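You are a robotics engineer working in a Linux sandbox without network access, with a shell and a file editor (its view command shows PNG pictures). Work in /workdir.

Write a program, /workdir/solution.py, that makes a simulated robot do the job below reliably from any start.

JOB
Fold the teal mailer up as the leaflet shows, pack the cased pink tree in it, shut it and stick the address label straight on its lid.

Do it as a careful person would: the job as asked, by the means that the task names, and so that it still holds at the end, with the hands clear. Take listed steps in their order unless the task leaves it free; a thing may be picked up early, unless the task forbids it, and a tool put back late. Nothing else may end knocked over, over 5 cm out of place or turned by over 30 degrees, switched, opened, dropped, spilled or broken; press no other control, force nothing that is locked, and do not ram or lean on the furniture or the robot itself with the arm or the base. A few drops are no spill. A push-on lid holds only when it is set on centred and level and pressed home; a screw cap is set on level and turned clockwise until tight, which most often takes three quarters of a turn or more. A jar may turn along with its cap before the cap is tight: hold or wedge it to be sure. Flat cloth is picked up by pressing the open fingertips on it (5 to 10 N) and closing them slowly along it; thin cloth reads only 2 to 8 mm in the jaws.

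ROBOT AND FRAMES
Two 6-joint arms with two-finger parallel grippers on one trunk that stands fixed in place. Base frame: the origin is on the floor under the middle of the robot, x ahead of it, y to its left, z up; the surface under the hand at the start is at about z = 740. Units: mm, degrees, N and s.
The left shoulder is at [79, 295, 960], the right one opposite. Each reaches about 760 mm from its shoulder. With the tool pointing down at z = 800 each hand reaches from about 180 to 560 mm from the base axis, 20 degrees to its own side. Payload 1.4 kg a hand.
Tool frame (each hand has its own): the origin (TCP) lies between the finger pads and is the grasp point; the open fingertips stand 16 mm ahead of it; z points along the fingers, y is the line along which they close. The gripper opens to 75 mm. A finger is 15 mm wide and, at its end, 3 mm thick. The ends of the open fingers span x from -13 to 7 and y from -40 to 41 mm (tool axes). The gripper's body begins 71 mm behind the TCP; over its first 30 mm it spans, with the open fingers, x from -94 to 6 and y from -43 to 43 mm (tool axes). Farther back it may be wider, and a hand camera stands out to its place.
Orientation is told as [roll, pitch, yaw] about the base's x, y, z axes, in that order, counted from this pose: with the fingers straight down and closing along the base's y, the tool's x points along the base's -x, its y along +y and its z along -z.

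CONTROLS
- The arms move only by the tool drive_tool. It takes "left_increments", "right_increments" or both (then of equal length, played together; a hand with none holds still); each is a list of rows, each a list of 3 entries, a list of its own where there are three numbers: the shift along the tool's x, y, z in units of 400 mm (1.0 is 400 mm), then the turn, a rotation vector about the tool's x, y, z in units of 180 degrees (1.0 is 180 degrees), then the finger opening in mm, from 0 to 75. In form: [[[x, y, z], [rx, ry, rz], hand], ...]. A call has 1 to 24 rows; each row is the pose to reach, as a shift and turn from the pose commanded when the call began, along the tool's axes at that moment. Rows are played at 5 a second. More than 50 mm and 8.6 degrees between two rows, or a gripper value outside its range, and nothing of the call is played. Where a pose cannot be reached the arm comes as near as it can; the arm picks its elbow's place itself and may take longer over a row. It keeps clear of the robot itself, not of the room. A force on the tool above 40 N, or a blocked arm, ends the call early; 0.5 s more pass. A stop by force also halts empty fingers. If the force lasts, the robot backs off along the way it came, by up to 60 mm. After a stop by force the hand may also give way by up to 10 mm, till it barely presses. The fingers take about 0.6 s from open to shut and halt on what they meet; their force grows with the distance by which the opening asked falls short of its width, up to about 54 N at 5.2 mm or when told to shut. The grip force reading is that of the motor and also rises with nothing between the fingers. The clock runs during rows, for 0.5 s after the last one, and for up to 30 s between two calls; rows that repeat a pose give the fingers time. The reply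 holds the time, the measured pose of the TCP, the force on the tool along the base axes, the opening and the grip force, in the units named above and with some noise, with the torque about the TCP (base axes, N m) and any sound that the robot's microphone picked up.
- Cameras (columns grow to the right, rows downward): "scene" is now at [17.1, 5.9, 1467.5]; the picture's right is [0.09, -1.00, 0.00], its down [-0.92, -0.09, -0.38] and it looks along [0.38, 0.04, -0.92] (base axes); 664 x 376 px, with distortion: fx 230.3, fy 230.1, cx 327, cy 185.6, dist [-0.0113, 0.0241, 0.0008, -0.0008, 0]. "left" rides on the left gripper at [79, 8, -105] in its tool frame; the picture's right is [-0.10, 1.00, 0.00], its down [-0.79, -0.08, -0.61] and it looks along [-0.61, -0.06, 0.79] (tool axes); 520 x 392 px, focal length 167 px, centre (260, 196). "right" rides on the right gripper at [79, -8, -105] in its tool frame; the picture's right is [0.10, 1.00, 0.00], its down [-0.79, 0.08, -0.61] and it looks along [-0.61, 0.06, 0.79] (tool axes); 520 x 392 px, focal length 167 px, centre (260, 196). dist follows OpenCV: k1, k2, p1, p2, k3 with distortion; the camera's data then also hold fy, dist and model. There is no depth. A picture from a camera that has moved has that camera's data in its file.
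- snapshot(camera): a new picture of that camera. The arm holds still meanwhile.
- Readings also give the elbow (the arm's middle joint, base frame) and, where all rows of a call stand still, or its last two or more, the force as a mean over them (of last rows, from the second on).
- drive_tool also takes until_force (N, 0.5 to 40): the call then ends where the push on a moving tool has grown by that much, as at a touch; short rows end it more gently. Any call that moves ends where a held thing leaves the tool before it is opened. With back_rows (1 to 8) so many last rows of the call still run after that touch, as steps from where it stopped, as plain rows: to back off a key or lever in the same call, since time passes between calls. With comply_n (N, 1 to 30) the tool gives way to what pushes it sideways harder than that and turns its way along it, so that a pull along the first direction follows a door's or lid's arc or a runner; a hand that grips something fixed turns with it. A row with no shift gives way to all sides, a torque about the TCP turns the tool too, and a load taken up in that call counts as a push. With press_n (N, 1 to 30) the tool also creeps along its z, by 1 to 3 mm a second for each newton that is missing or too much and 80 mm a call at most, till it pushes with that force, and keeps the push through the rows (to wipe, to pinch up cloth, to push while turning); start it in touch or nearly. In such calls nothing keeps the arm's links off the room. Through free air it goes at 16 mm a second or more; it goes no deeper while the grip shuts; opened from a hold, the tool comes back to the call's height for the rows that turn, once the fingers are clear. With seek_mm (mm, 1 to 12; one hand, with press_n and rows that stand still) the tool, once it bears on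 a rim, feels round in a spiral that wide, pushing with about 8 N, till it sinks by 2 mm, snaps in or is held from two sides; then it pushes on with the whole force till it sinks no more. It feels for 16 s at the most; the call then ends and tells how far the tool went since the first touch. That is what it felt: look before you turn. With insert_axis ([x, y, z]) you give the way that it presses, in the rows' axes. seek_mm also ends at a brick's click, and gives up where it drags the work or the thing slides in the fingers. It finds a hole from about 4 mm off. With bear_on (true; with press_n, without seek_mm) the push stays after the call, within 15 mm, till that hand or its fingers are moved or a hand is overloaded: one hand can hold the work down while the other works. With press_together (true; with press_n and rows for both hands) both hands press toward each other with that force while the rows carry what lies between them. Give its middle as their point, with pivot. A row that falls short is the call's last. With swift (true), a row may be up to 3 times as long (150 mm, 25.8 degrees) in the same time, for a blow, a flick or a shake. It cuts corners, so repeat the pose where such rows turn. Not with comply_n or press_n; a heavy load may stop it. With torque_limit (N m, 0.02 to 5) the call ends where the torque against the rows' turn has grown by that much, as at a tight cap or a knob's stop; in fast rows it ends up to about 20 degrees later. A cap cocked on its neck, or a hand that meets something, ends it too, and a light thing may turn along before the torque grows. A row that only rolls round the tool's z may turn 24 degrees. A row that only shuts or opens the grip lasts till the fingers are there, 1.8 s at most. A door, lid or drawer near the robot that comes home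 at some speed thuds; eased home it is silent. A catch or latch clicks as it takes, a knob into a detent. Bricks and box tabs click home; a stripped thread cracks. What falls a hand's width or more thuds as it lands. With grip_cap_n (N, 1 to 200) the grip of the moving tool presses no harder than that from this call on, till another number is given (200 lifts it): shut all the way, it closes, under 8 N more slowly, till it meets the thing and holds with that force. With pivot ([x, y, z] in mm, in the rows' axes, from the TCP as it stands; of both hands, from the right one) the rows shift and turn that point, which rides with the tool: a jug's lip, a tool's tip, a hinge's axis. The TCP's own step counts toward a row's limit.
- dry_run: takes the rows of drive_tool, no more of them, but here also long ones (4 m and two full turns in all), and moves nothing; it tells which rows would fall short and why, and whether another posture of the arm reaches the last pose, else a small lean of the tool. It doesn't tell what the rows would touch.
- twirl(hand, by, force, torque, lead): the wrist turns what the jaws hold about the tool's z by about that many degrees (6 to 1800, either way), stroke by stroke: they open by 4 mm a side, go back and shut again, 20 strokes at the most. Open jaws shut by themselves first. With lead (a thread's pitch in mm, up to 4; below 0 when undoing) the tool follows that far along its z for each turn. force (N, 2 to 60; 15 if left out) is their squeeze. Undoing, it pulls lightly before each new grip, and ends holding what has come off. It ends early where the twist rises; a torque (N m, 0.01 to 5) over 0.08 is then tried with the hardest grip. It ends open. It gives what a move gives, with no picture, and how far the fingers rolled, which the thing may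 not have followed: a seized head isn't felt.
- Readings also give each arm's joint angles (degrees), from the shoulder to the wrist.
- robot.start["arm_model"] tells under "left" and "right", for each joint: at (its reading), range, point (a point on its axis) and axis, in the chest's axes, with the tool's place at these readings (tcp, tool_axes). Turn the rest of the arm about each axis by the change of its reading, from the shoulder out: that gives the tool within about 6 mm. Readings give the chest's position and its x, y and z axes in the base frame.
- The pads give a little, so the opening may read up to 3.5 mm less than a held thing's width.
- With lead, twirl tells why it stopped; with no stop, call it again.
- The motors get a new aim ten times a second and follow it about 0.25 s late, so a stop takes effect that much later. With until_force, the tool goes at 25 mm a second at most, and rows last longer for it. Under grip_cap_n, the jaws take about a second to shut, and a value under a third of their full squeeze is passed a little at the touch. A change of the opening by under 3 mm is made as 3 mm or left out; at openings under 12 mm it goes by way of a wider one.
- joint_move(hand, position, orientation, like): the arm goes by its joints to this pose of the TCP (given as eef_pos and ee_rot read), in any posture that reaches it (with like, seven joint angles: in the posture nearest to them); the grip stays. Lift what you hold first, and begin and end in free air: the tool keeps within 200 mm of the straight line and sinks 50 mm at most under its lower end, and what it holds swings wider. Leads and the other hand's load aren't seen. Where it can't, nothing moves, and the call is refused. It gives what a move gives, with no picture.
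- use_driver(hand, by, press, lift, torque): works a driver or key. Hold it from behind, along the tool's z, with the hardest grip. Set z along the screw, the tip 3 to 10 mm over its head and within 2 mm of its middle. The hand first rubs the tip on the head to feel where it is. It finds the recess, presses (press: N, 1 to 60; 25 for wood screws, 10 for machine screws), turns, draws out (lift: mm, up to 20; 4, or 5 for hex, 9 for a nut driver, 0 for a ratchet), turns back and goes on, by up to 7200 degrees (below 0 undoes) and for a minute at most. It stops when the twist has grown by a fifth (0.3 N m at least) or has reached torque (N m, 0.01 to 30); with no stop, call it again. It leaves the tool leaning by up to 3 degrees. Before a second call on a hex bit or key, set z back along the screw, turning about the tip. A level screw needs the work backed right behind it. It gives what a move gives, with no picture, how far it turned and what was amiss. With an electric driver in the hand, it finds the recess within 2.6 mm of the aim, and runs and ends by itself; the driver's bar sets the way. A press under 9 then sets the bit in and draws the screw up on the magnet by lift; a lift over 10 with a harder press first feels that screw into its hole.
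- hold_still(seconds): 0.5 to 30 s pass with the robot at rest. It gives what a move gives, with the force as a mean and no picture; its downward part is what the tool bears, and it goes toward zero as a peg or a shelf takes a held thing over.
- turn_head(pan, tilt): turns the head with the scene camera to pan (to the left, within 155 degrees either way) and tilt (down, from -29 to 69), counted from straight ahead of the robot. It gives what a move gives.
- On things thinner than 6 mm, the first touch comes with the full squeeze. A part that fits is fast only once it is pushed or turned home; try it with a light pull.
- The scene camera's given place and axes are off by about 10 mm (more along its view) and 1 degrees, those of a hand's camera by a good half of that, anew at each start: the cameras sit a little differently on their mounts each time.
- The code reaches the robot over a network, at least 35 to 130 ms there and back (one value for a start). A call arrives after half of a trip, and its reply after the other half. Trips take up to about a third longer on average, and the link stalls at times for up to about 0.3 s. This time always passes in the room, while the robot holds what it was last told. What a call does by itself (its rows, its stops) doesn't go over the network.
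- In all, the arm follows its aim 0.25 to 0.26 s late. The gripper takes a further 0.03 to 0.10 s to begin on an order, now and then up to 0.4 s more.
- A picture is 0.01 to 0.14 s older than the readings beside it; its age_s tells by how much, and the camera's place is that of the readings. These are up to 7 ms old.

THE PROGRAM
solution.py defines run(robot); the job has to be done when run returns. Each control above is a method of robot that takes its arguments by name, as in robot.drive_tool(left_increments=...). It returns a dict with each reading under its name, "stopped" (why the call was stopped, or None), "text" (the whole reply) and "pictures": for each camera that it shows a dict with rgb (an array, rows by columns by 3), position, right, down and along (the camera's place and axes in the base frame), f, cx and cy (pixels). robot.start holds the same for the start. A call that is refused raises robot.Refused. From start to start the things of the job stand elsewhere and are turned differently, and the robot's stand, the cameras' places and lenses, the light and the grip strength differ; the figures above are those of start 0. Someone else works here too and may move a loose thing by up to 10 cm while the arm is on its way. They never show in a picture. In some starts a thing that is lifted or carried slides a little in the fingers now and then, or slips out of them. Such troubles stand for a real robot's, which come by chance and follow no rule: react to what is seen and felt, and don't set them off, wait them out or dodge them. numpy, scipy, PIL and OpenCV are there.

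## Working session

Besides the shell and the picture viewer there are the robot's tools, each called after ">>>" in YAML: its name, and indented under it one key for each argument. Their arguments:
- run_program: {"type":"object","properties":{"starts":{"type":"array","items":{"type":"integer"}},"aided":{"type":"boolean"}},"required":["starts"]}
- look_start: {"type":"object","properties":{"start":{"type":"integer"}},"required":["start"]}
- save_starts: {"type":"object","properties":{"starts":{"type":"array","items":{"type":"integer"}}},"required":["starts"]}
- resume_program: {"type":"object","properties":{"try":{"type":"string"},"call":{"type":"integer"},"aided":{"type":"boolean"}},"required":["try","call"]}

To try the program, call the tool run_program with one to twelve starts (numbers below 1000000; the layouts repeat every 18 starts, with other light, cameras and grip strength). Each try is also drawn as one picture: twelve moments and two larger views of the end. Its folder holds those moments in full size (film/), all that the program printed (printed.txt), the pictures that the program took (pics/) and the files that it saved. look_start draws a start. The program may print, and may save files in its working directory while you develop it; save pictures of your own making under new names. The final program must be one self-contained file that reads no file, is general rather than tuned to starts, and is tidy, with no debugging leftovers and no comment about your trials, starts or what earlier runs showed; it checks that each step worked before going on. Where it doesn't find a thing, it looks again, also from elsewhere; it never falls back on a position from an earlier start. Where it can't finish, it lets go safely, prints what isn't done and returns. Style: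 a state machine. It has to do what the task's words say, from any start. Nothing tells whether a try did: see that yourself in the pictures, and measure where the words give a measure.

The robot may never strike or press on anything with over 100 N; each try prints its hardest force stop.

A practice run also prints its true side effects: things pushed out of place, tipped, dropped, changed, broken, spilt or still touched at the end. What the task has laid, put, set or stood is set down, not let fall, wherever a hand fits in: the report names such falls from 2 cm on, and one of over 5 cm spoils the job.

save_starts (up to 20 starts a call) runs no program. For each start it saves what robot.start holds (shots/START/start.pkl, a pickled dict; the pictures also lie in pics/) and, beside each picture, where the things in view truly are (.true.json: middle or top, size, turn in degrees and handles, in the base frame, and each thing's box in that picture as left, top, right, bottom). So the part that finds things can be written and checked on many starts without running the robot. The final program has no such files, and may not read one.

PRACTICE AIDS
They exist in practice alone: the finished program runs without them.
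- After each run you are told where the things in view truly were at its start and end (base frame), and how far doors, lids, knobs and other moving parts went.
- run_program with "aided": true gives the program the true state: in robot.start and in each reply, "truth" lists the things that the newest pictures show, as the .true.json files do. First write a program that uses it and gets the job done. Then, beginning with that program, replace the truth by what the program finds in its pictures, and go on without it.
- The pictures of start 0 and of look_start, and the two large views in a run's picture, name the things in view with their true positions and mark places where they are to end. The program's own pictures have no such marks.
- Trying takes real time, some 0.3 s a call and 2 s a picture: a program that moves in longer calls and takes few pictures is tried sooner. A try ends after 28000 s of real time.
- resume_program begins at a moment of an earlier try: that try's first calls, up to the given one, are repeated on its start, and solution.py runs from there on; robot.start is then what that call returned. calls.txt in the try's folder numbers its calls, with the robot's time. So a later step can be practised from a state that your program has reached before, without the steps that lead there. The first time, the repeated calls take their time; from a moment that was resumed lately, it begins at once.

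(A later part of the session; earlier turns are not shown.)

View /workdir/runs/003_start8/film.png

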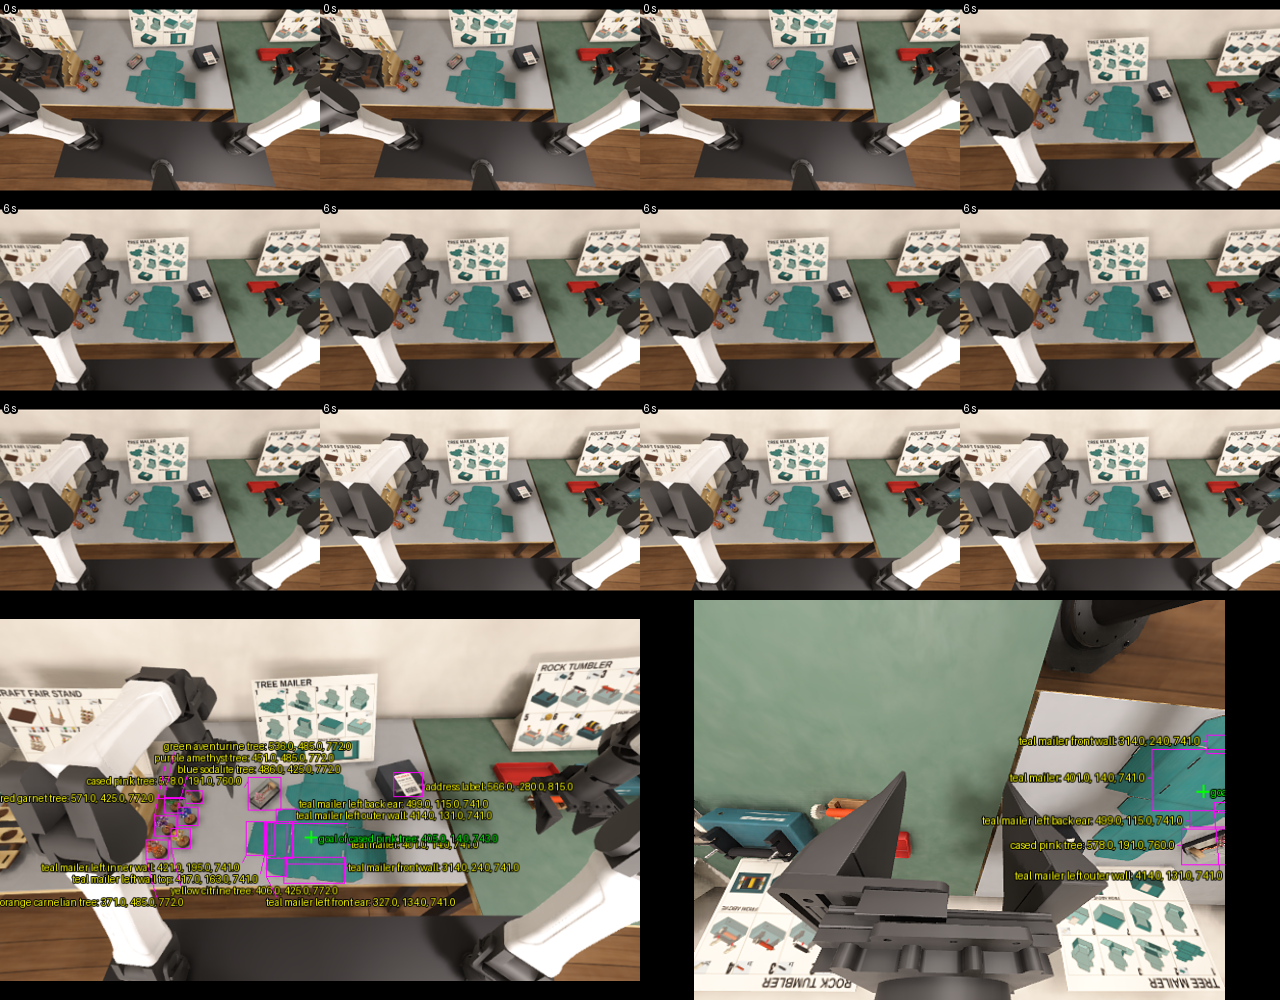

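```bash
cd /workdir; python3 -c "
import pickle,numpy as np
from scipy.spatial.transform import Rotation as Rot
np.set_printoptions(precision=3,suppress=True,linewidth=200)
# bring the model to a zero pose
for i in (0,5,14):
  d=pickle.load(open(f'shots/{i}/start.pkl','rb'))
  for h in ('left','right'):
    m=d['arm_model'][h]
    P=np.array(m['point']);A=np.array(m['axis']);q=np.array(m['at']);t=np.array(m['tcp']);T=np.array(m['tool_axes']).T
    q0=np.array([0,0,0,90,90,90,0.])
    for j in range(7):
        if j==2: continue
        R=Rot.from_rotvec(A[j]/np.linalg.norm(A[j])*np.radians(q0[j]-q[j])).as_matrix()
        c=P[j].copy()
        P[j+1:]=(P[j+1:]-c)@R.T+c;A[j+1:]=A[j+1:]@R.T;t=R@(t-c)+c;T=R@T
    if i==0: print(np.c_[P,A])
    print(t,T.ravel())
"

```

```text
[[ 60.    300.    -40.9     0.      0.     -1.   ]
 [ 79.961 299.948   0.     -0.      1.      0.   ]
 [ 79.961 299.948   0.      0.      0.      0.   ]
 [ 80.043 299.981 263.977  -0.      1.     -0.   ]
 [324.956 299.949 324.023  -0.      1.     -0.   ]
 [364.482 299.994 250.04    1.      0.      0.   ]
 [324.945 299.991 214.723   0.     -0.      1.   ]]
[280.957 299.987  83.685] [-1. -0. -0. -0.  1.  0.  0.  0. -1.]
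[[  60.    -300.     -40.9      0.       0.       1.   ]
 [  80.038 -299.964   -0.       0.       1.       0.   ]
 [  80.038 -299.964   -0.       0.       0.       0.   ]
 [  79.934 -299.977  263.954    0.       1.      -0.   ]
 [ 325.01  -299.979  324.023    0.       1.       0.   ]
 [ 364.41  -299.98   250.06    -1.       0.      -0.   ]
 [ 325.004 -300.02   214.718    0.      -0.      -1.   ]]
[ 280.972 -300.028   83.685] [-1. -0.  0. -0.  1. -0.  0. -0. -1.]
[280.989 300.024  83.715] [-1. -0. -0. -0.  1.  0.  0.  0. -1.]
[ 281.023 -299.981   83.664] [-1. -0. -0.  0.  1.  0.  0.  0. -1.]
[280.99  299.988  83.717] [-1.  0.  0.  0.  1. -0. -0. -0. -1.]
[ 281.061 -300.017   83.688] [-1. -0.  0. -0.  1.  0. -0.  0. -1.]
```

```bash
mkdir -p /workdir/dev; cd /workdir/dev; cat > kin.py <<'EOF'
import numpy as np
from scipy.spatial.transform import Rotation as Rot
R0=np.diag([-1.,1,-1])
def rot(rpy): return Rot.from_euler('xyz',rpy,degrees=True).as_matrix()@R0
def rpy(R): return Rot.from_matrix(R@R0).as_euler('xyz',degrees=True)
def rv(v): return Rot.from_rotvec(np.radians(v)).as_matrix()
def Rx(a): return rv([a,0,0])
def Ry(a): return rv([0,a,0])
def Rz(a): return rv([0,0,a])
def T(R=None,p=(0,0,0)):
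    M=np.eye(4); M[:3,3]=p
    if R is not None: M[:3,:3]=R
    return M
def inv(M): return T(M[:3,:3].T,-M[:3,:3].T@M[:3,3])
def app(M,P): return np.asarray(P,float)@M[:3,:3].T+M[:3,3]
def unit(v): v=np.asarray(v,float); return v/np.linalg.norm(v)
SG={'left':1,'right':-1}
LO=np.array([-148,-88,2,-88,2,-118.]);HI=np.array([173,118,175,88,178,118.])
def frames(h,q):
    s=SG[h]
    A=T(Rz(-s*q[0]),(60,300*s,960))@T(Ry(q[1]),(20,0,0))
    B=A@T(Ry(q[2]-90),(0,0,264))
    C=B@T(Ry(q[3]-90),(245,0,60))
    D=C@T(Rx(s*(q[4]-90)),(0,0,-74))
    E=D@T(Rz(s*q[5]))@T(R0,(-44,0,-166.3))
    return A,B,C,D,E
def fk(h,q): return frames(h,q)[-1]
L2=np.hypot(245,60);A2=np.degrees(np.arctan2(60,245))
def ik(h,M):
    s=SG[h]
    W=app(M,(-44,0,-166.3))-(60,300*s,960)
    a=np.degrees(np.arctan2(W[1],W[0]))
    Rl=Rz(-a)@M[:3,:3]@R0
    p,r,y=Rot.from_matrix(Rl).as_euler('YXZ',degrees=True)
    c=np.array([np.hypot(W[0],W[1])-20+74*np.sin(np.radians(p)),W[2]+74*np.cos(np.radians(p))])
    d=np.linalg.norm(c)
    k=(264**2+d*d-L2**2)/(2*264*d)
    if abs(k)>1: return None
    q2=np.degrees(np.arctan2(c[0],c[1])-np.arccos(k))
    e=c-264*np.array([np.sin(np.radians(q2)),np.cos(np.radians(q2))])
    f=A2-np.degrees(np.arctan2(e[1],e[0]))
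    return np.array([-s*a,q2,f-q2+90,p-f+90,90+s*r,s*y])
def margin(h,M):
    q=ik(h,M)
    return -99 if q is None else min((q-LO).min(),(HI-q).min())
if __name__=='__main__':
    import pickle
    for i in range(4):
        d=pickle.load(open(f'../shots/{i}/start.pkl','rb'))
        for h in SG:
            q=np.delete(d[h+'_joint angles'],2); M=fk(h,q)
            print(M[:3,3].round(1),d[h+'_eef_pos'],rpy(M[:3,:3]).round(1),d[h+'_ee_rot'],(ik(h,M)-q).round(3))
EOF
python3 kin.py
cat > lib0.py <<'EOF'
import numpy as np, pickle, cv2
from kin import *
np.set_printoptions(precision=1,suppress=True,linewidth=200)
class Bot:
    def __init__(s,robot):
        s.r=robot; s.last=robot.start; s.n=0; s.log=[]
        s.cmd={h:s.meas(h) for h in SG}; s.gap={h:min(75,max(0,s.last[h+'_finger_gap'])) for h in SG}
    def meas(s,h): return T(rot(s.last[h+'_ee_rot']),s.last[h+'_eef_pos'])
    def q(s,h): return np.delete(s.last[h+'_joint angles'],2)
    def F(s,h): return np.array(s.last.get(h+'_mean force',s.last[h+'_ft_force']))
    def call(s,name,**k):
        r=getattr(s.r,name)(**k); s.n+=1
        if 'time_s' in r: s.last=r
        s.log.append((name,k,{a:b for a,b in r.items()}, {h:s.cmd[h].copy() for h in SG}))
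        return r
    def save(s): pickle.dump(s.log,open('log.pkl','wb'))
    def jm(s,h,M):
        q=ik(h,M)
        r=s.call('joint_move',hand=h,position=M[:3,3].tolist(),orientation=rpy(M[:3,:3]).tolist(),like=np.insert(q,2,0).tolist()); s.cmd[h]=M.copy(); return r
    def snap(s,c):
        r=s.call('snapshot',camera=c); return r['pictures'][c]
    def rows(s,paths,gaps=None,**k):
        args={}
        for h,P in paths.items():
            g=(gaps or {}).get(h,s.gap[h]); g=np.broadcast_to(g,len(P))
            I=inv(s.cmd[h]); rows=[]
            for M,gg in zip(P,g):
                D=I@M
                rows.append([(D[:3,3]/400).tolist(),(Rot.from_matrix(D[:3,:3]).as_rotvec()/np.pi).tolist(),float(gg)])
            args[h+'_increments']=rows; s.gap[h]=float(g[-1])
        r=s.call('drive_tool',**args,**k)
        for h,P in paths.items(): s.cmd[h]=P[-1].copy()
        if r['stopped']: print('STOPPED',r['stopped'])
        for l in r['text'].split('\n'):
            if 'reach' in l or 'sound' in l or 'hear' in l: print('   !!',l)
        return r
    def go(s,gaps=None,step=30,turn=7,hold=0,opts={},**tg):
        n=1
        for h,M in tg.items():
            D=inv(s.cmd[h])@M
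            n=max(n,int(np.ceil(np.linalg.norm(D[:3,3])/step)),int(np.ceil(np.degrees(Rot.from_matrix(D[:3,:3]).magnitude())/turn)))
        P={h:[lerp(s.cmd[h],M,(i+1)/n) for i in range(n)]+[M]*hold for h,M in tg.items()}
        for i in range(0,n+hold,24): r=s.rows({h:p[i:i+24] for h,p in P.items()},gaps,**opts)
        return r
    def show(s,h,tag=''):
        M=s.meas(h); print(s.n,tag,h,'pos',M[:3,3],'err',M[:3,3]-s.cmd[h][:3,3],'rot',np.array(s.last[h+'_ee_rot']),'F',s.F(h),'gap',s.last[h+'_finger_gap'],s.last[h+'_grasp_force'])
    def truth(s,r=None): return {t['name'].replace('teal mailer ',''):t for t in (r or s.log[-1][2]).get('truth',[])}
def lerp(A,B,t):
    w=Rot.from_matrix(A[:3,:3].T@B[:3,:3]).as_rotvec()
    return T(A[:3,:3]@Rot.from_rotvec(w*t).as_matrix(),A[:3,3]*(1-t)+B[:3,3]*t)
def P(p,e): return T(rot(e),p)
EOF
cat > /workdir/solution.py <<'EOF'
import sys; sys.path.insert(0,'/workdir/dev')
from lib0 import *
def run(robot):
    b=Bot(robot)
    b.call('turn_head',pan=0,tilt=55); b.snap('scene')
    b.jm('left',P([330,100,900],[0,-20,0])); b.call('hold_still',seconds=1); b.snap('left')
    b.jm('left',P([440,60,880],[0,10,0])) ; b.call('hold_still',seconds=1); b.snap('left')
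    b.jm('left',P([690,40,960],[0,-20,0])); b.call('hold_still',seconds=1); b.snap('left')
    b.jm('left',P([540,190,850],[0,0,0])); b.call('hold_still',seconds=1); b.snap('left')
    b.jm('right',P([470,-270,880],[0,0,0])); b.call('hold_still',seconds=1); b.snap('right')
    b.jm('right',P([440,-270,820],[0,-30,0])); b.call('hold_still',seconds=1); b.snap('right')
    b.jm('right',P([530,-160,830],[-30,0,-70])); b.call('hold_still',seconds=1); b.snap('right')
    b.jm('right',P([380,-120,900],[0,0,0]))
    b.jm('left',P([400,60,900],[0,0,0]))
    b.jm('right',P([400,-50,900],[0,0,90])); b.call('hold_still',seconds=1); b.snap('right'); b.snap('left'); b.snap('scene')
    b.save()
EOF
python3 -c "
from lib0 import *
for h,M in [('left',P([330,100,900],[0,-20,0])),('left',P([440,60,880],[0,10,0])),('left',P([690,40,960],[0,-20,0])),('left',P([540,190,850],[0,0,0])),('right',P([530,-160,830],[-30,0,-70])),('right',P([400,-50,900],[0,0,90]))]: print(ik(h,M))
"
```

```text
[324.5 225.6 955.7] [324.3, 225.7, 955.5] [-0.1 -0.2  0.1] [-0.2, -0.1, 0.1] [ 0.  0. -0.  0.  0.  0.]
[ 295.3 -410.4  953.8] [294.9, -410.3, 953.6] [-0.8 -0.2 -0.2] [-0.8, -0.1, -0.1] [-0.  0.  0. -0. -0. -0.]
[ 251.2  105.3 1020.7] [250.9, 105.3, 1020.8] [-0.4  0.1 -0. ] [-0.4, 0.2, 0.0] [-0. -0.  0.  0.  0.  0.]
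[ 270.8 -455.2 1012.1] [270.8, -455.1, 1011.8] [-0.8 -0.1 -0. ] [-0.8, -0.1, 0.0] [-0. -0.  0. -0.  0. -0.]
[367.4 300.2 953.6] [367.0, 300.3, 953.6] [-0.2 -0.1 -0.2] [-0.2, 0.0, -0.2] [-0. -0.  0. -0.  0. -0.]
[ 288.5 -422.5  952.7] [288.4, -422.3, 953.1] [-0.7 -0.1 -0.2] [-0.7, -0.1, -0.2] [ 0. -0. -0.  0.  0.  0.]
[ 245.7  483.2 1015.6] [245.4, 483.0, 1015.5] [0.9 0.  0.1] [0.8, 0.1, 0.1] [ 0. -0.  0. -0.  0.  0.]
[324.1 -80.6 956.2] [324.1, -80.5, 955.9] [ 0.  -0.2  0.1] [0.0, -0.2, 0.1] [ 0.  0. -0.  0. -0.  0.]
[ 38.2   9.5 112.3  42.3 102.2  36.4]
None
None
None
None
[ 40.9  42.3  64.9  72.8  90.  -49.1]
```

```bash
cd /workdir; cat > /workdir/solution.py <<'EOF'
import sys; sys.path.insert(0,'/workdir/dev')
from lib0 import *
def run(robot):
    b=Bot(robot)
    b.call('turn_head',pan=0,tilt=55); b.snap('scene')
    def v(h,M):
        print(ik(h,M))
        if margin(h,M)<0: print('no'); return
        try: b.jm(h,M)
        except robot.Refused as e: print(e); return
        b.call('hold_still',seconds=1); b.snap(h); b.show(h)
    v('left',P([330,100,900],[0,-20,0]))
    v('left',P([400,60,850],[0,0,0]))
    v('left',P([690,60,930],[0,-60,-20]))
    v('left',P([560,190,850],[0,-15,0]))
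    v('right',P([470,-270,880],[0,0,0]))
    v('right',P([440,-270,820],[0,-30,0]))
    v('right',P([500,-160,830],[-30,-10,-70]))
    v('right',P([380,-160,900],[0,0,0]))
    v('left',P([400,40,900],[0,-30,0]))
    v('right',P([400,-50,900],[60,0,0]))
    b.snap('left'); b.snap('scene')
    b.save()
EOF
```

```text
(no output)
```

>>> run_program:
  starts: [8]

```text
start 8: the program ran to its end; ended at 27 s after 31 calls; force stops 0; side effects: none; picture: runs/004_start8/film.png
truly, at the start (base frame, mm): teal mailer middle [401.0, 14.0, 741.0], turned -96.0 degrees; cased pink tree middle [578.0, 191.0, 760.0], turned 142.0 degrees; teal mailer inside top [405.0, 14.0, 743.0], turned -96.0 degrees; address label middle [566.0, -280.0, 815.0], turned -73.0 degrees; orange carnelian tree middle [371.0, 485.0, 772.0], turned -90.0 degrees; yellow citrine tree middle [406.0, 425.0, 772.0], turned -90.0 degrees; purple amethyst tree middle [451.0, 485.0, 772.0], turned -90.0 degrees; blue sodalite tree middle [486.0, 425.0, 772.0], turned -90.0 degrees; stepped side middle [483.0, 551.0, 850.0], turned -90.0 degrees; stepped side middle [483.0, 599.0, 850.0], turned -90.0 degrees; slotted block middle [484.0, 575.0, 750.0], turned -90.0 degrees; green aventurine tree middle [536.0, 485.0, 772.0], turned -90.0 degrees; new roller middle [531.0, -750.0, 766.0], turned -90.0 degrees; roller cradle middle [531.0, -745.0, 752.0], turned -90.0 degrees; red garnet tree middle [571.0, 425.0, 772.0], turned -90.0 degrees; teal mailer left inner wall middle [421.0, 195.0, 741.0], turned to 0.0 degrees (shut 90.0, open 0.0)
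truly, at the end (base frame, mm): teal mailer middle [401.0, 14.0, 741.0], turned -96.0 degrees; cased pink tree middle [578.0, 191.0, 760.0], turned 142.0 degrees; teal mailer inside top [405.0, 14.0, 743.0], turned -96.0 degrees; address label middle [566.0, -280.0, 815.0], turned -73.0 degrees; teal mailer right outer wall middle [388.0, -103.0, 741.0], turned to -0.0 degrees (shut 90.0, open 0.0); teal mailer front wall middle [314.0, 24.0, 741.0], turned to 0.0 degrees (shut 90.0, open 0.0); teal mailer right wall top middle [385.0, -135.0, 741.0], turned to 0.0 degrees (shut 90.0, open 0.0); teal mailer left outer wall middle [414.0, 131.0, 741.0], turned to -0.0 degrees (shut 90.0, open 0.0); teal mailer back wall middle [489.0, 5.0, 741.0], turned to -0.0 degrees (shut 90.0, open 0.0); teal mailer right back ear middle [475.0, -106.0, 741.0], turned to 0.0 degrees (shut 90.0, open 0.0); teal mailer right front ear middle [303.0, -87.0, 741.0], turned to -0.0 degrees (shut 90.0, open 0.0); teal mailer left front ear middle [327.0, 134.0, 741.0], turned to -0.0 degrees (shut 90.0, open 0.0); teal mailer right inner wall middle [381.0, -166.0, 741.0], turned to 0.0 degrees (shut 90.0, open 0.0); teal mailer left wall top middle [417.0, 163.0, 741.0], turned to 0.0 degrees (shut 90.0, open 0.0); teal mailer left back ear middle [499.0, 115.0, 741.0], turned to 0.0 degrees (shut 90.0, open 0.0); teal mailer left inner wall middle [421.0, 195.0, 741.0], turned to 0.0 degrees (shut 90.0, open 0.0)
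truly, parts that move: teal mailer left inner wall turns from 90 (shut) to 0 (open) degrees: 0 at the start, 0 to 0 on the way, 0 at the end; teal mailer left front ear turns from 90 (shut) to 0 (open) degrees: -0 at the start, -0 to -0 on the way, -0 at the end; teal mailer front wall turns from 90 (shut) to 0 (open) degrees: 0 at the start, 0 to 0 on the way, 0 at the end; teal mailer left outer wall turns from 90 (shut) to 0 (open) degrees: -0 at the start, -0 to -0 on the way, -0 at the end; teal mailer left wall top turns from 90 (shut) to 0 (open) degrees: 0 at the start, 0 to 0 on the way, 0 at the end; teal mailer left back ear turns from 90 (shut) to 0 (open) degrees: 0 at the start, 0 to 0 on the way, 0 at the end; teal mailer back wall turns from 90 (shut) to 0 (open) degrees: -0 at the start, -0 to -0 on the way, -0 at the end; teal mailer right front ear turns from 90 (shut) to 0 (open) degrees: -0 at the start, -0 to -0 on the way, -0 at the end
[ 38.2   9.5 112.3  42.3 102.2  36.4]
5  left pos [331.1  99.1 901.7] err [ 1.1 -0.9  1.7] rot [ -0.2 -20.2   0.1] F [ 0.9 -0.5  0.7] gap 75.0 0.1
[32.  45.1 71.5 63.4 90.  32. ]
8  left pos [400.7  59.2 850.8] err [ 0.7 -0.8  0.8] rot [ 0.  -0.2  0.1] F [-0.9  0.3 -0.1] gap 75.0 0.0
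[21.  55.2 53.6 11.2 90.9  0.5]
11  left pos [690.6  61.  934.2] err [0.6 1.  4.2] rot [ -0.5 -60.2 -19.3] F [-3.6  1.5 -0.4] gap 75.0 0.1
[12.4 56.7 49.6 59.  93.2 12. ]
14  left pos [559.3 191.8 846.7] err [-0.7  1.8 -3.3] rot [  0.  -14.7  -0.1] F [ 3.6 -0.3  0.3] gap 75.0 0.1
[ 3.8 44.3 66.  69.7 90.   3.8]
17  right pos [ 472.  -268.7  882. ] err [2.  1.3 2. ] rot [ 0.2 -0.8  0.1] F [-1.3  0.  -0. ] gap 75.0 0.1
[  5.1  18.6 124.5   7.   92.6   4.4]
20  right pos [ 440.7 -269.8  818.9] err [ 0.7  0.2 -1.1] rot [ -0.1 -29.7   0.3] F [ 1.5 -0.1 -0.2] gap 75.0 0.1
None
no
[21.  27.9 88.  64.1 90.  21. ]
23  right pos [ 379.3 -160.5  900.2] err [-0.7 -0.5  0.2] rot [ 0.  -0.1  0.2] F [-1.4 -0.7 -0.6] gap 75.0 0.1
[ 41.4  22.6  97.2  36.8 109.3  37.4]
26  left pos [400.4  38.6 898.3] err [ 0.4 -1.4 -1.7] rot [ -0.2 -29.8  -0.3] F [ 1.4 -1.4 -0.1] gap 75.0 0.0
[ 15.4  30.8 105.7  18.8  33.4  28.9]
29  right pos [400.3 -49.2 899.4] err [ 0.3  0.8 -0.6] rot [59.7 -0.2 -0.1] F [1.4 0.3 0. ] gap 75.0 0.0
```

```bash
cd /workdir; cat > dev/mont.py <<'EOF'
import sys,cv2,numpy as np,glob,os
# usage: mont.py out cols scale files...
def mont(out,cols,sc,files):
    ims=[]
    for f in files:
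        im=cv2.imread(f) if isinstance(f,str) else f
        im=cv2.resize(im,None,fx=sc,fy=sc,interpolation=cv2.INTER_CUBIC if sc>1 else cv2.INTER_AREA)
        if isinstance(f,str): cv2.putText(im,os.path.basename(f)[:-4],(3,14),0,0.5,(0,255,255),1)
        ims.append(im)
    H=max(i.shape[0] for i in ims);W=max(i.shape[1] for i in ims)
    rows=(len(ims)+cols-1)//cols
    o=np.zeros((rows*H,cols*W,3),np.uint8)
    for k,i in enumerate(ims): o[k//cols*H:k//cols*H+i.shape[0],k%cols*W:k%cols*W+i.shape[1]]=i
    cv2.imwrite(out,o)
if __name__=='__main__': mont(sys.argv[1],int(sys.argv[2]),float(sys.argv[3]),sys.argv[4:])
EOF
ls runs/004_start8/pics/*.png; cd runs/004_start8/pics; python3 /workdir/dev/mont.py /workdir/w/a.png 3 1 006_left.png 009_left.png 015_left.png 018_right.png 021_right.png 024_right.png 027_left.png 029*.png 030*.png 031*png 2>&1 | tail -1
```

```text
runs/004_start8/pics/000_left.png
runs/004_start8/pics/000_right.png
runs/004_start8/pics/000_scene.png
runs/004_start8/pics/002_scene.png
runs/004_start8/pics/005_left.png
runs/004_start8/pics/009_left.png
runs/004_start8/pics/012_left.png
runs/004_start8/pics/016_left.png
runs/004_start8/pics/019_right.png
runs/004_start8/pics/023_right.png
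runs/004_start8/pics/026_right.png
runs/004_start8/pics/030_left.png
runs/004_start8/pics/033_right.png
runs/004_start8/pics/034_left.png
runs/004_start8/pics/035_scene.png
```

```bash
cd /workdir/runs/004_start8/pics; python3 /workdir/dev/mont.py /workdir/w/a.png 3 1 005_left.png 009_left.png 016_left.png 019_right.png 023_right.png 026_right.png 033_right.png 034_left.png 035_scene.png; python3 -c "
import cv2
im=cv2.imread('012_left.png')[::-1,::-1]
cv2.imwrite('/workdir/w/b.png',cv2.resize(im,None,fx=2.5,fy=2.5,interpolation=cv2.INTER_CUBIC))"
```

```text
(no output)
```

View /workdir/w/a.png

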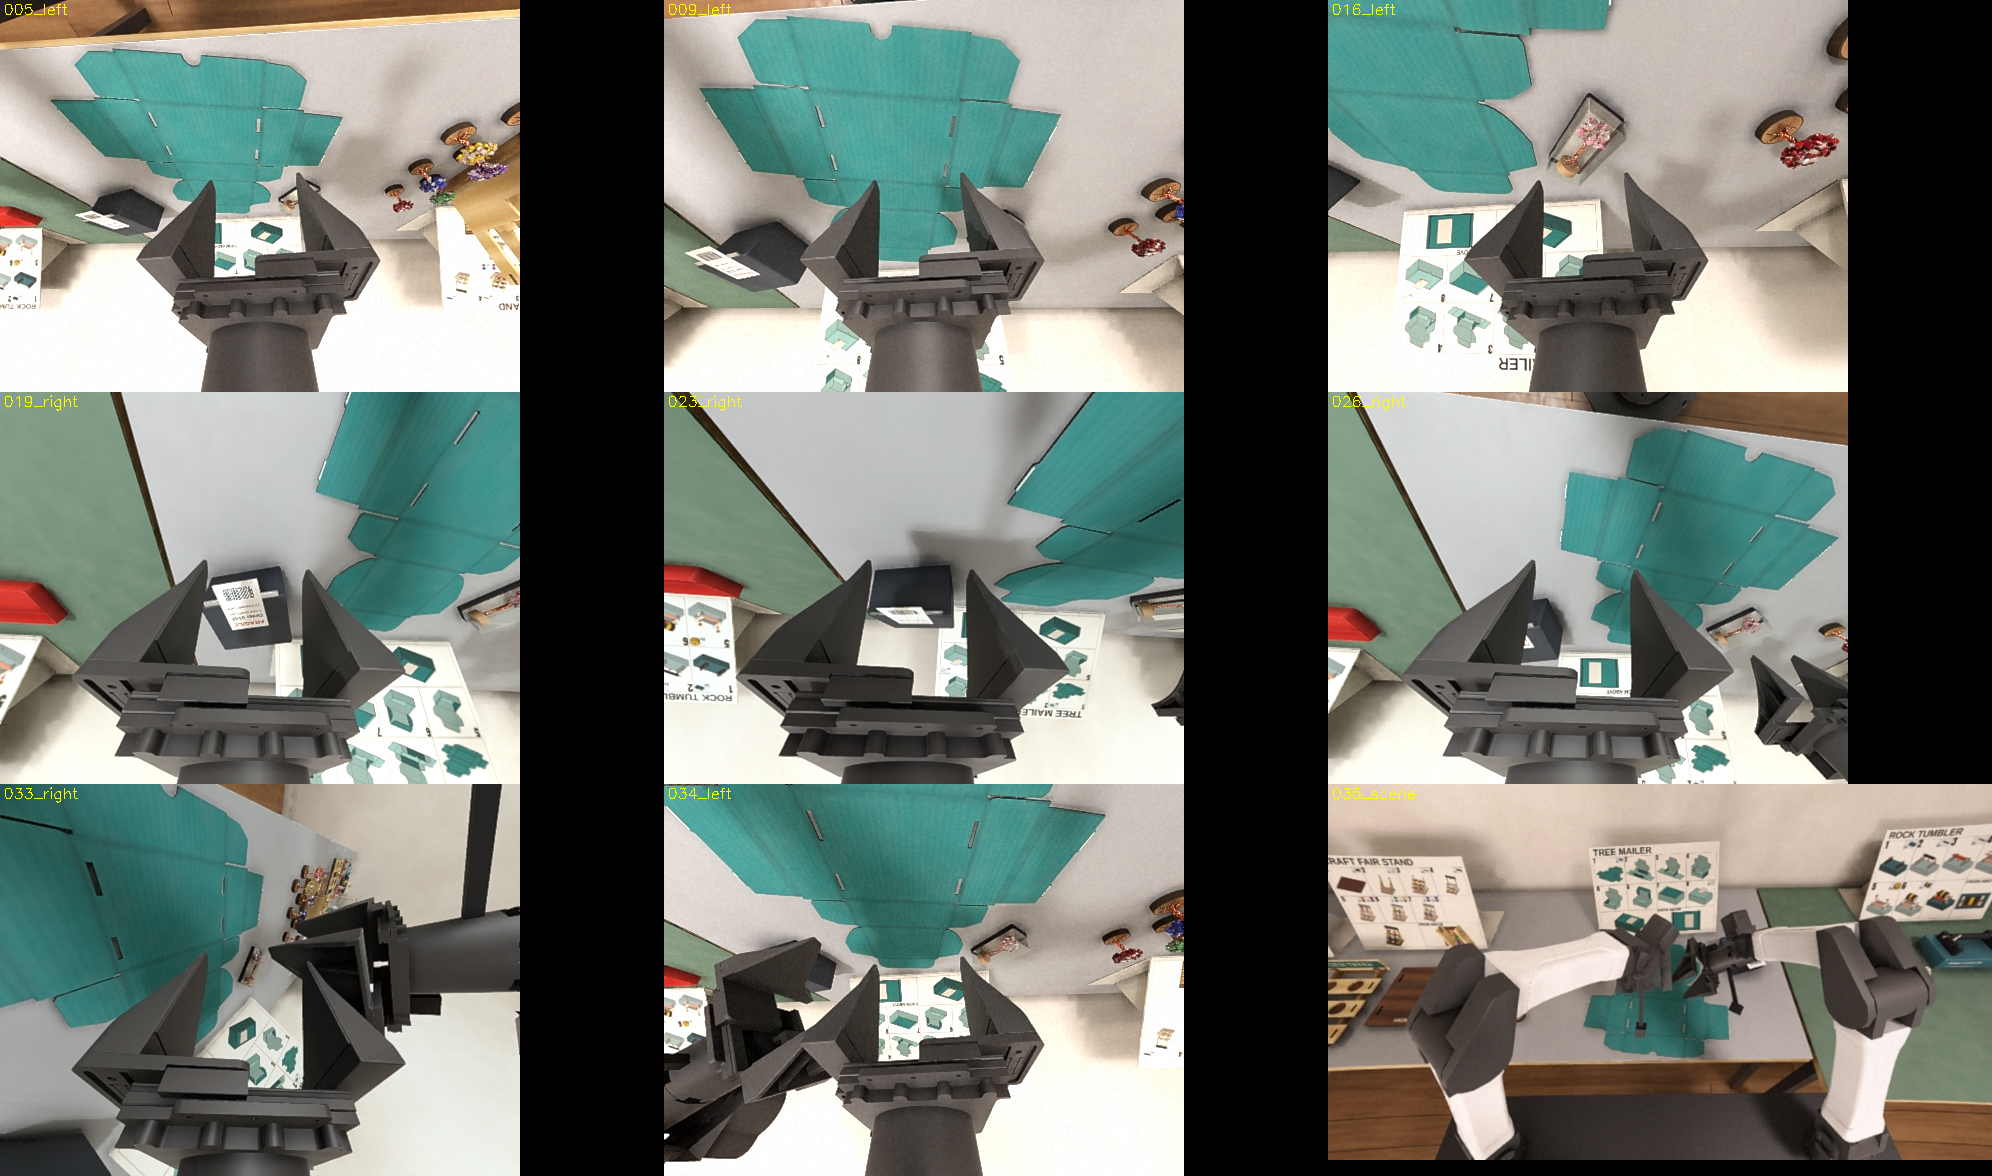

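View /workdir/w/b.png

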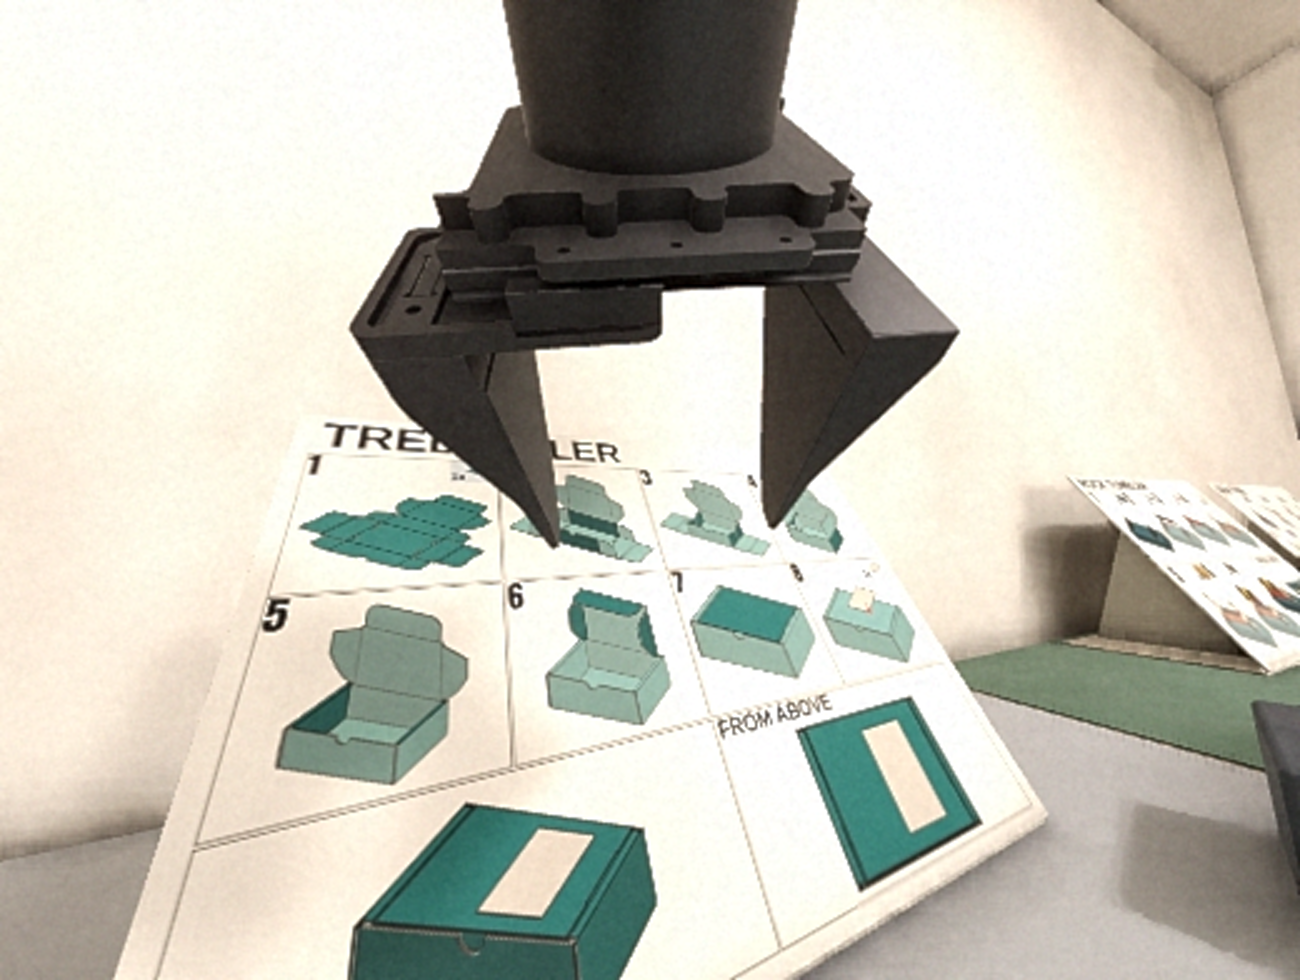

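```bash
cd /workdir; cat > /workdir/solution.py <<'EOF'
import sys; sys.path.insert(0,'/workdir/dev')
from lib0 import *
def run(robot):
    b=Bot(robot)
    def v(h,M):
        if margin(h,M)<0: print('no',ik(h,M)); return
        try: b.jm(h,M)
        except robot.Refused as e: print(e); return
        b.call('hold_still',seconds=.5)
    v('left',P([420,170,900],[0,-50,-20])); v('right',P([420,-170,900],[0,-50,20]))
    for g in (75,50,25,0,75):
        b.go(left=b.cmd['left'],right=b.cmd['right'],gaps=dict(left=g,right=g),hold=4)
        print(b.last['left_finger_gap'],b.last['right_finger_gap'])
        b.snap('left'); b.snap('right')
    # right camera looks at the left gripper
    v('right',P([440,-20,930],[70,0,0])@T(Rz(0)))
    for e,p in [([0,0,0],[310,110,900]),([0,0,-60],[330,100,900]),([0,0,60],[330,120,900]),([0,0,-110],[330,140,900]),([-50,0,0],[330,50,920]),([0,-50,0],[350,100,900])]:
        v('left',P(p,e)); b.snap('right')
    b.save()
EOF
```

```text
(no output)
```

>>> run_program:
  starts: [8]

```text
start 8: the program ran to its end; ended at 32 s after 39 calls; force stops 0; side effects: none; picture: runs/005_start8/film.png
truly, at the start (base frame, mm): teal mailer middle [401.0, 14.0, 741.0], turned -96.0 degrees; cased pink tree middle [578.0, 191.0, 760.0], turned 142.0 degrees; teal mailer inside top [405.0, 14.0, 743.0], turned -96.0 degrees; address label middle [566.0, -280.0, 815.0], turned -73.0 degrees; orange carnelian tree middle [371.0, 485.0, 772.0], turned -90.0 degrees; yellow citrine tree middle [406.0, 425.0, 772.0], turned -90.0 degrees; purple amethyst tree middle [451.0, 485.0, 772.0], turned -90.0 degrees; blue sodalite tree middle [486.0, 425.0, 772.0], turned -90.0 degrees; stepped side middle [483.0, 551.0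, 850.0], turned -90.0 degrees; stepped side middle [483.0, 599.0, 850.0], turned -90.0 degrees; slotted block middle [484.0, 575.0, 750.0], turned -90.0 degrees; green aventurine tree middle [536.0, 485.0, 772.0], turned -90.0 degrees; new roller middle [531.0, -750.0, 766.0], turned -90.0 degrees; roller cradle middle [531.0, -745.0, 752.0], turned -90.0 degrees; red garnet tree middle [571.0, 425.0, 772.0], turned -90.0 degrees; teal mailer left inner wall middle [421.0, 195.0, 741.0], turned to 0.0 degrees (shut 90.0, open 0.0)
truly, at the end (base frame, mm): teal mailer middle [401.0, 14.0, 741.0], turned -96.0 degrees; cased pink tree middle [578.0, 191.0, 760.0], turned 142.0 degrees; teal mailer inside top [405.0, 14.0, 743.0], turned -96.0 degrees; address label middle [566.0, -280.0, 815.0], turned -73.0 degrees; teal mailer left front ear middle [327.0, 134.0, 741.0], turned to -0.0 degrees (shut 90.0, open 0.0); teal mailer left outer wall middle [414.0, 131.0, 741.0], turned to -0.0 degrees (shut 90.0, open 0.0); teal mailer front wall middle [314.0, 24.0, 741.0], turned to 0.0 degrees (shut 90.0, open 0.0); teal mailer left wall top middle [417.0, 163.0, 741.0], turned to 0.0 degrees (shut 90.0, open 0.0); teal mailer back wall middle [489.0, 5.0, 741.0], turned to -0.0 degrees (shut 90.0, open 0.0); teal mailer left inner wall middle [421.0, 195.0, 741.0], turned to 0.0 degrees (shut 90.0, open 0.0); teal mailer right back ear middle [475.0, -106.0, 741.0], turned to 0.0 degrees (shut 90.0, open 0.0); teal mailer right outer wall middle [388.0, -103.0, 741.0], turned to -0.0 degrees (shut 90.0, open 0.0); teal mailer left back ear middle [499.0, 115.0, 741.0], turned to 0.0 degrees (shut 90.0, open 0.0); teal mailer right wall top middle [385.0, -135.0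, 741.0], turned to 0.0 degrees (shut 90.0, open 0.0); teal mailer lid middle [575.0, -5.0, 741.0], turned to -0.0 degrees (shut 90.0, open 0.0); teal mailer right front ear middle [303.0, -87.0, 741.0], turned to -0.0 degrees (shut 90.0, open 0.0)
truly, parts that move: teal mailer left inner wall turns from 90 (shut) to 0 (open) degrees: 0 at the start, 0 to 0 on the way, 0 at the end; teal mailer left wall top turns from 90 (shut) to 0 (open) degrees: 0 at the start, 0 to 0 on the way, 0 at the end; teal mailer left outer wall turns from 90 (shut) to 0 (open) degrees: -0 at the start, -0 to -0 on the way, -0 at the end; teal mailer left back ear turns from 90 (shut) to 0 (open) degrees: 0 at the start, 0 to 0 on the way, 0 at the end; teal mailer left front ear turns from 90 (shut) to 0 (open) degrees: -0 at the start, -0 to -0 on the way, -0 at the end; teal mailer back wall turns from 90 (shut) to 0 (open) degrees: -0 at the start, -0 to -0 on the way, -0 at the end; teal mailer front wall turns from 90 (shut) to 0 (open) degrees: 0 at the start, 0 to 0 on the way, 0 at the end; teal mailer left lid wing turns from 90 (shut) to 0 (open) degrees: 0 at the start, 0 to 0 on the way, 0 at the end
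75.0 75.0
50.0 50.0
25.0 25.0
0.0 0.0
74.8 74.8
```

```bash
cd /workdir/runs/005_start8/pics; ls *.png | tr '\n' ' '; F=$(ls *.png | tail -16); python3 /workdir/dev/mont.py /workdir/w/a.png 3 1.2 $(ls *.png | tail -6); python3 - <<'EOF'
import cv2,glob,numpy as np,sys
sys.path.insert(0,'/workdir/dev')
from mont import mont
f=sorted(glob.glob('*.png'))[3:]
ims=[cv2.imread(f[i])[150:392,60:420] for i in (0,1,6,7)]
ims=[(255*(i/255.)**0.55).astype(np.uint8) for i in ims]
mont('/workdir/w/b.png',2,2.5,ims)
EOF
```

```text
000_left.png 000_right.png 000_scene.png 007_left.png 008_right.png 010_left.png 011_right.png 013_left.png 014_right.png 017_left.png 018_right.png 020_left.png 021_right.png 027_right.png 030_right.png 034_right.png 037_right.png 041_right.png 044_right.png 
```

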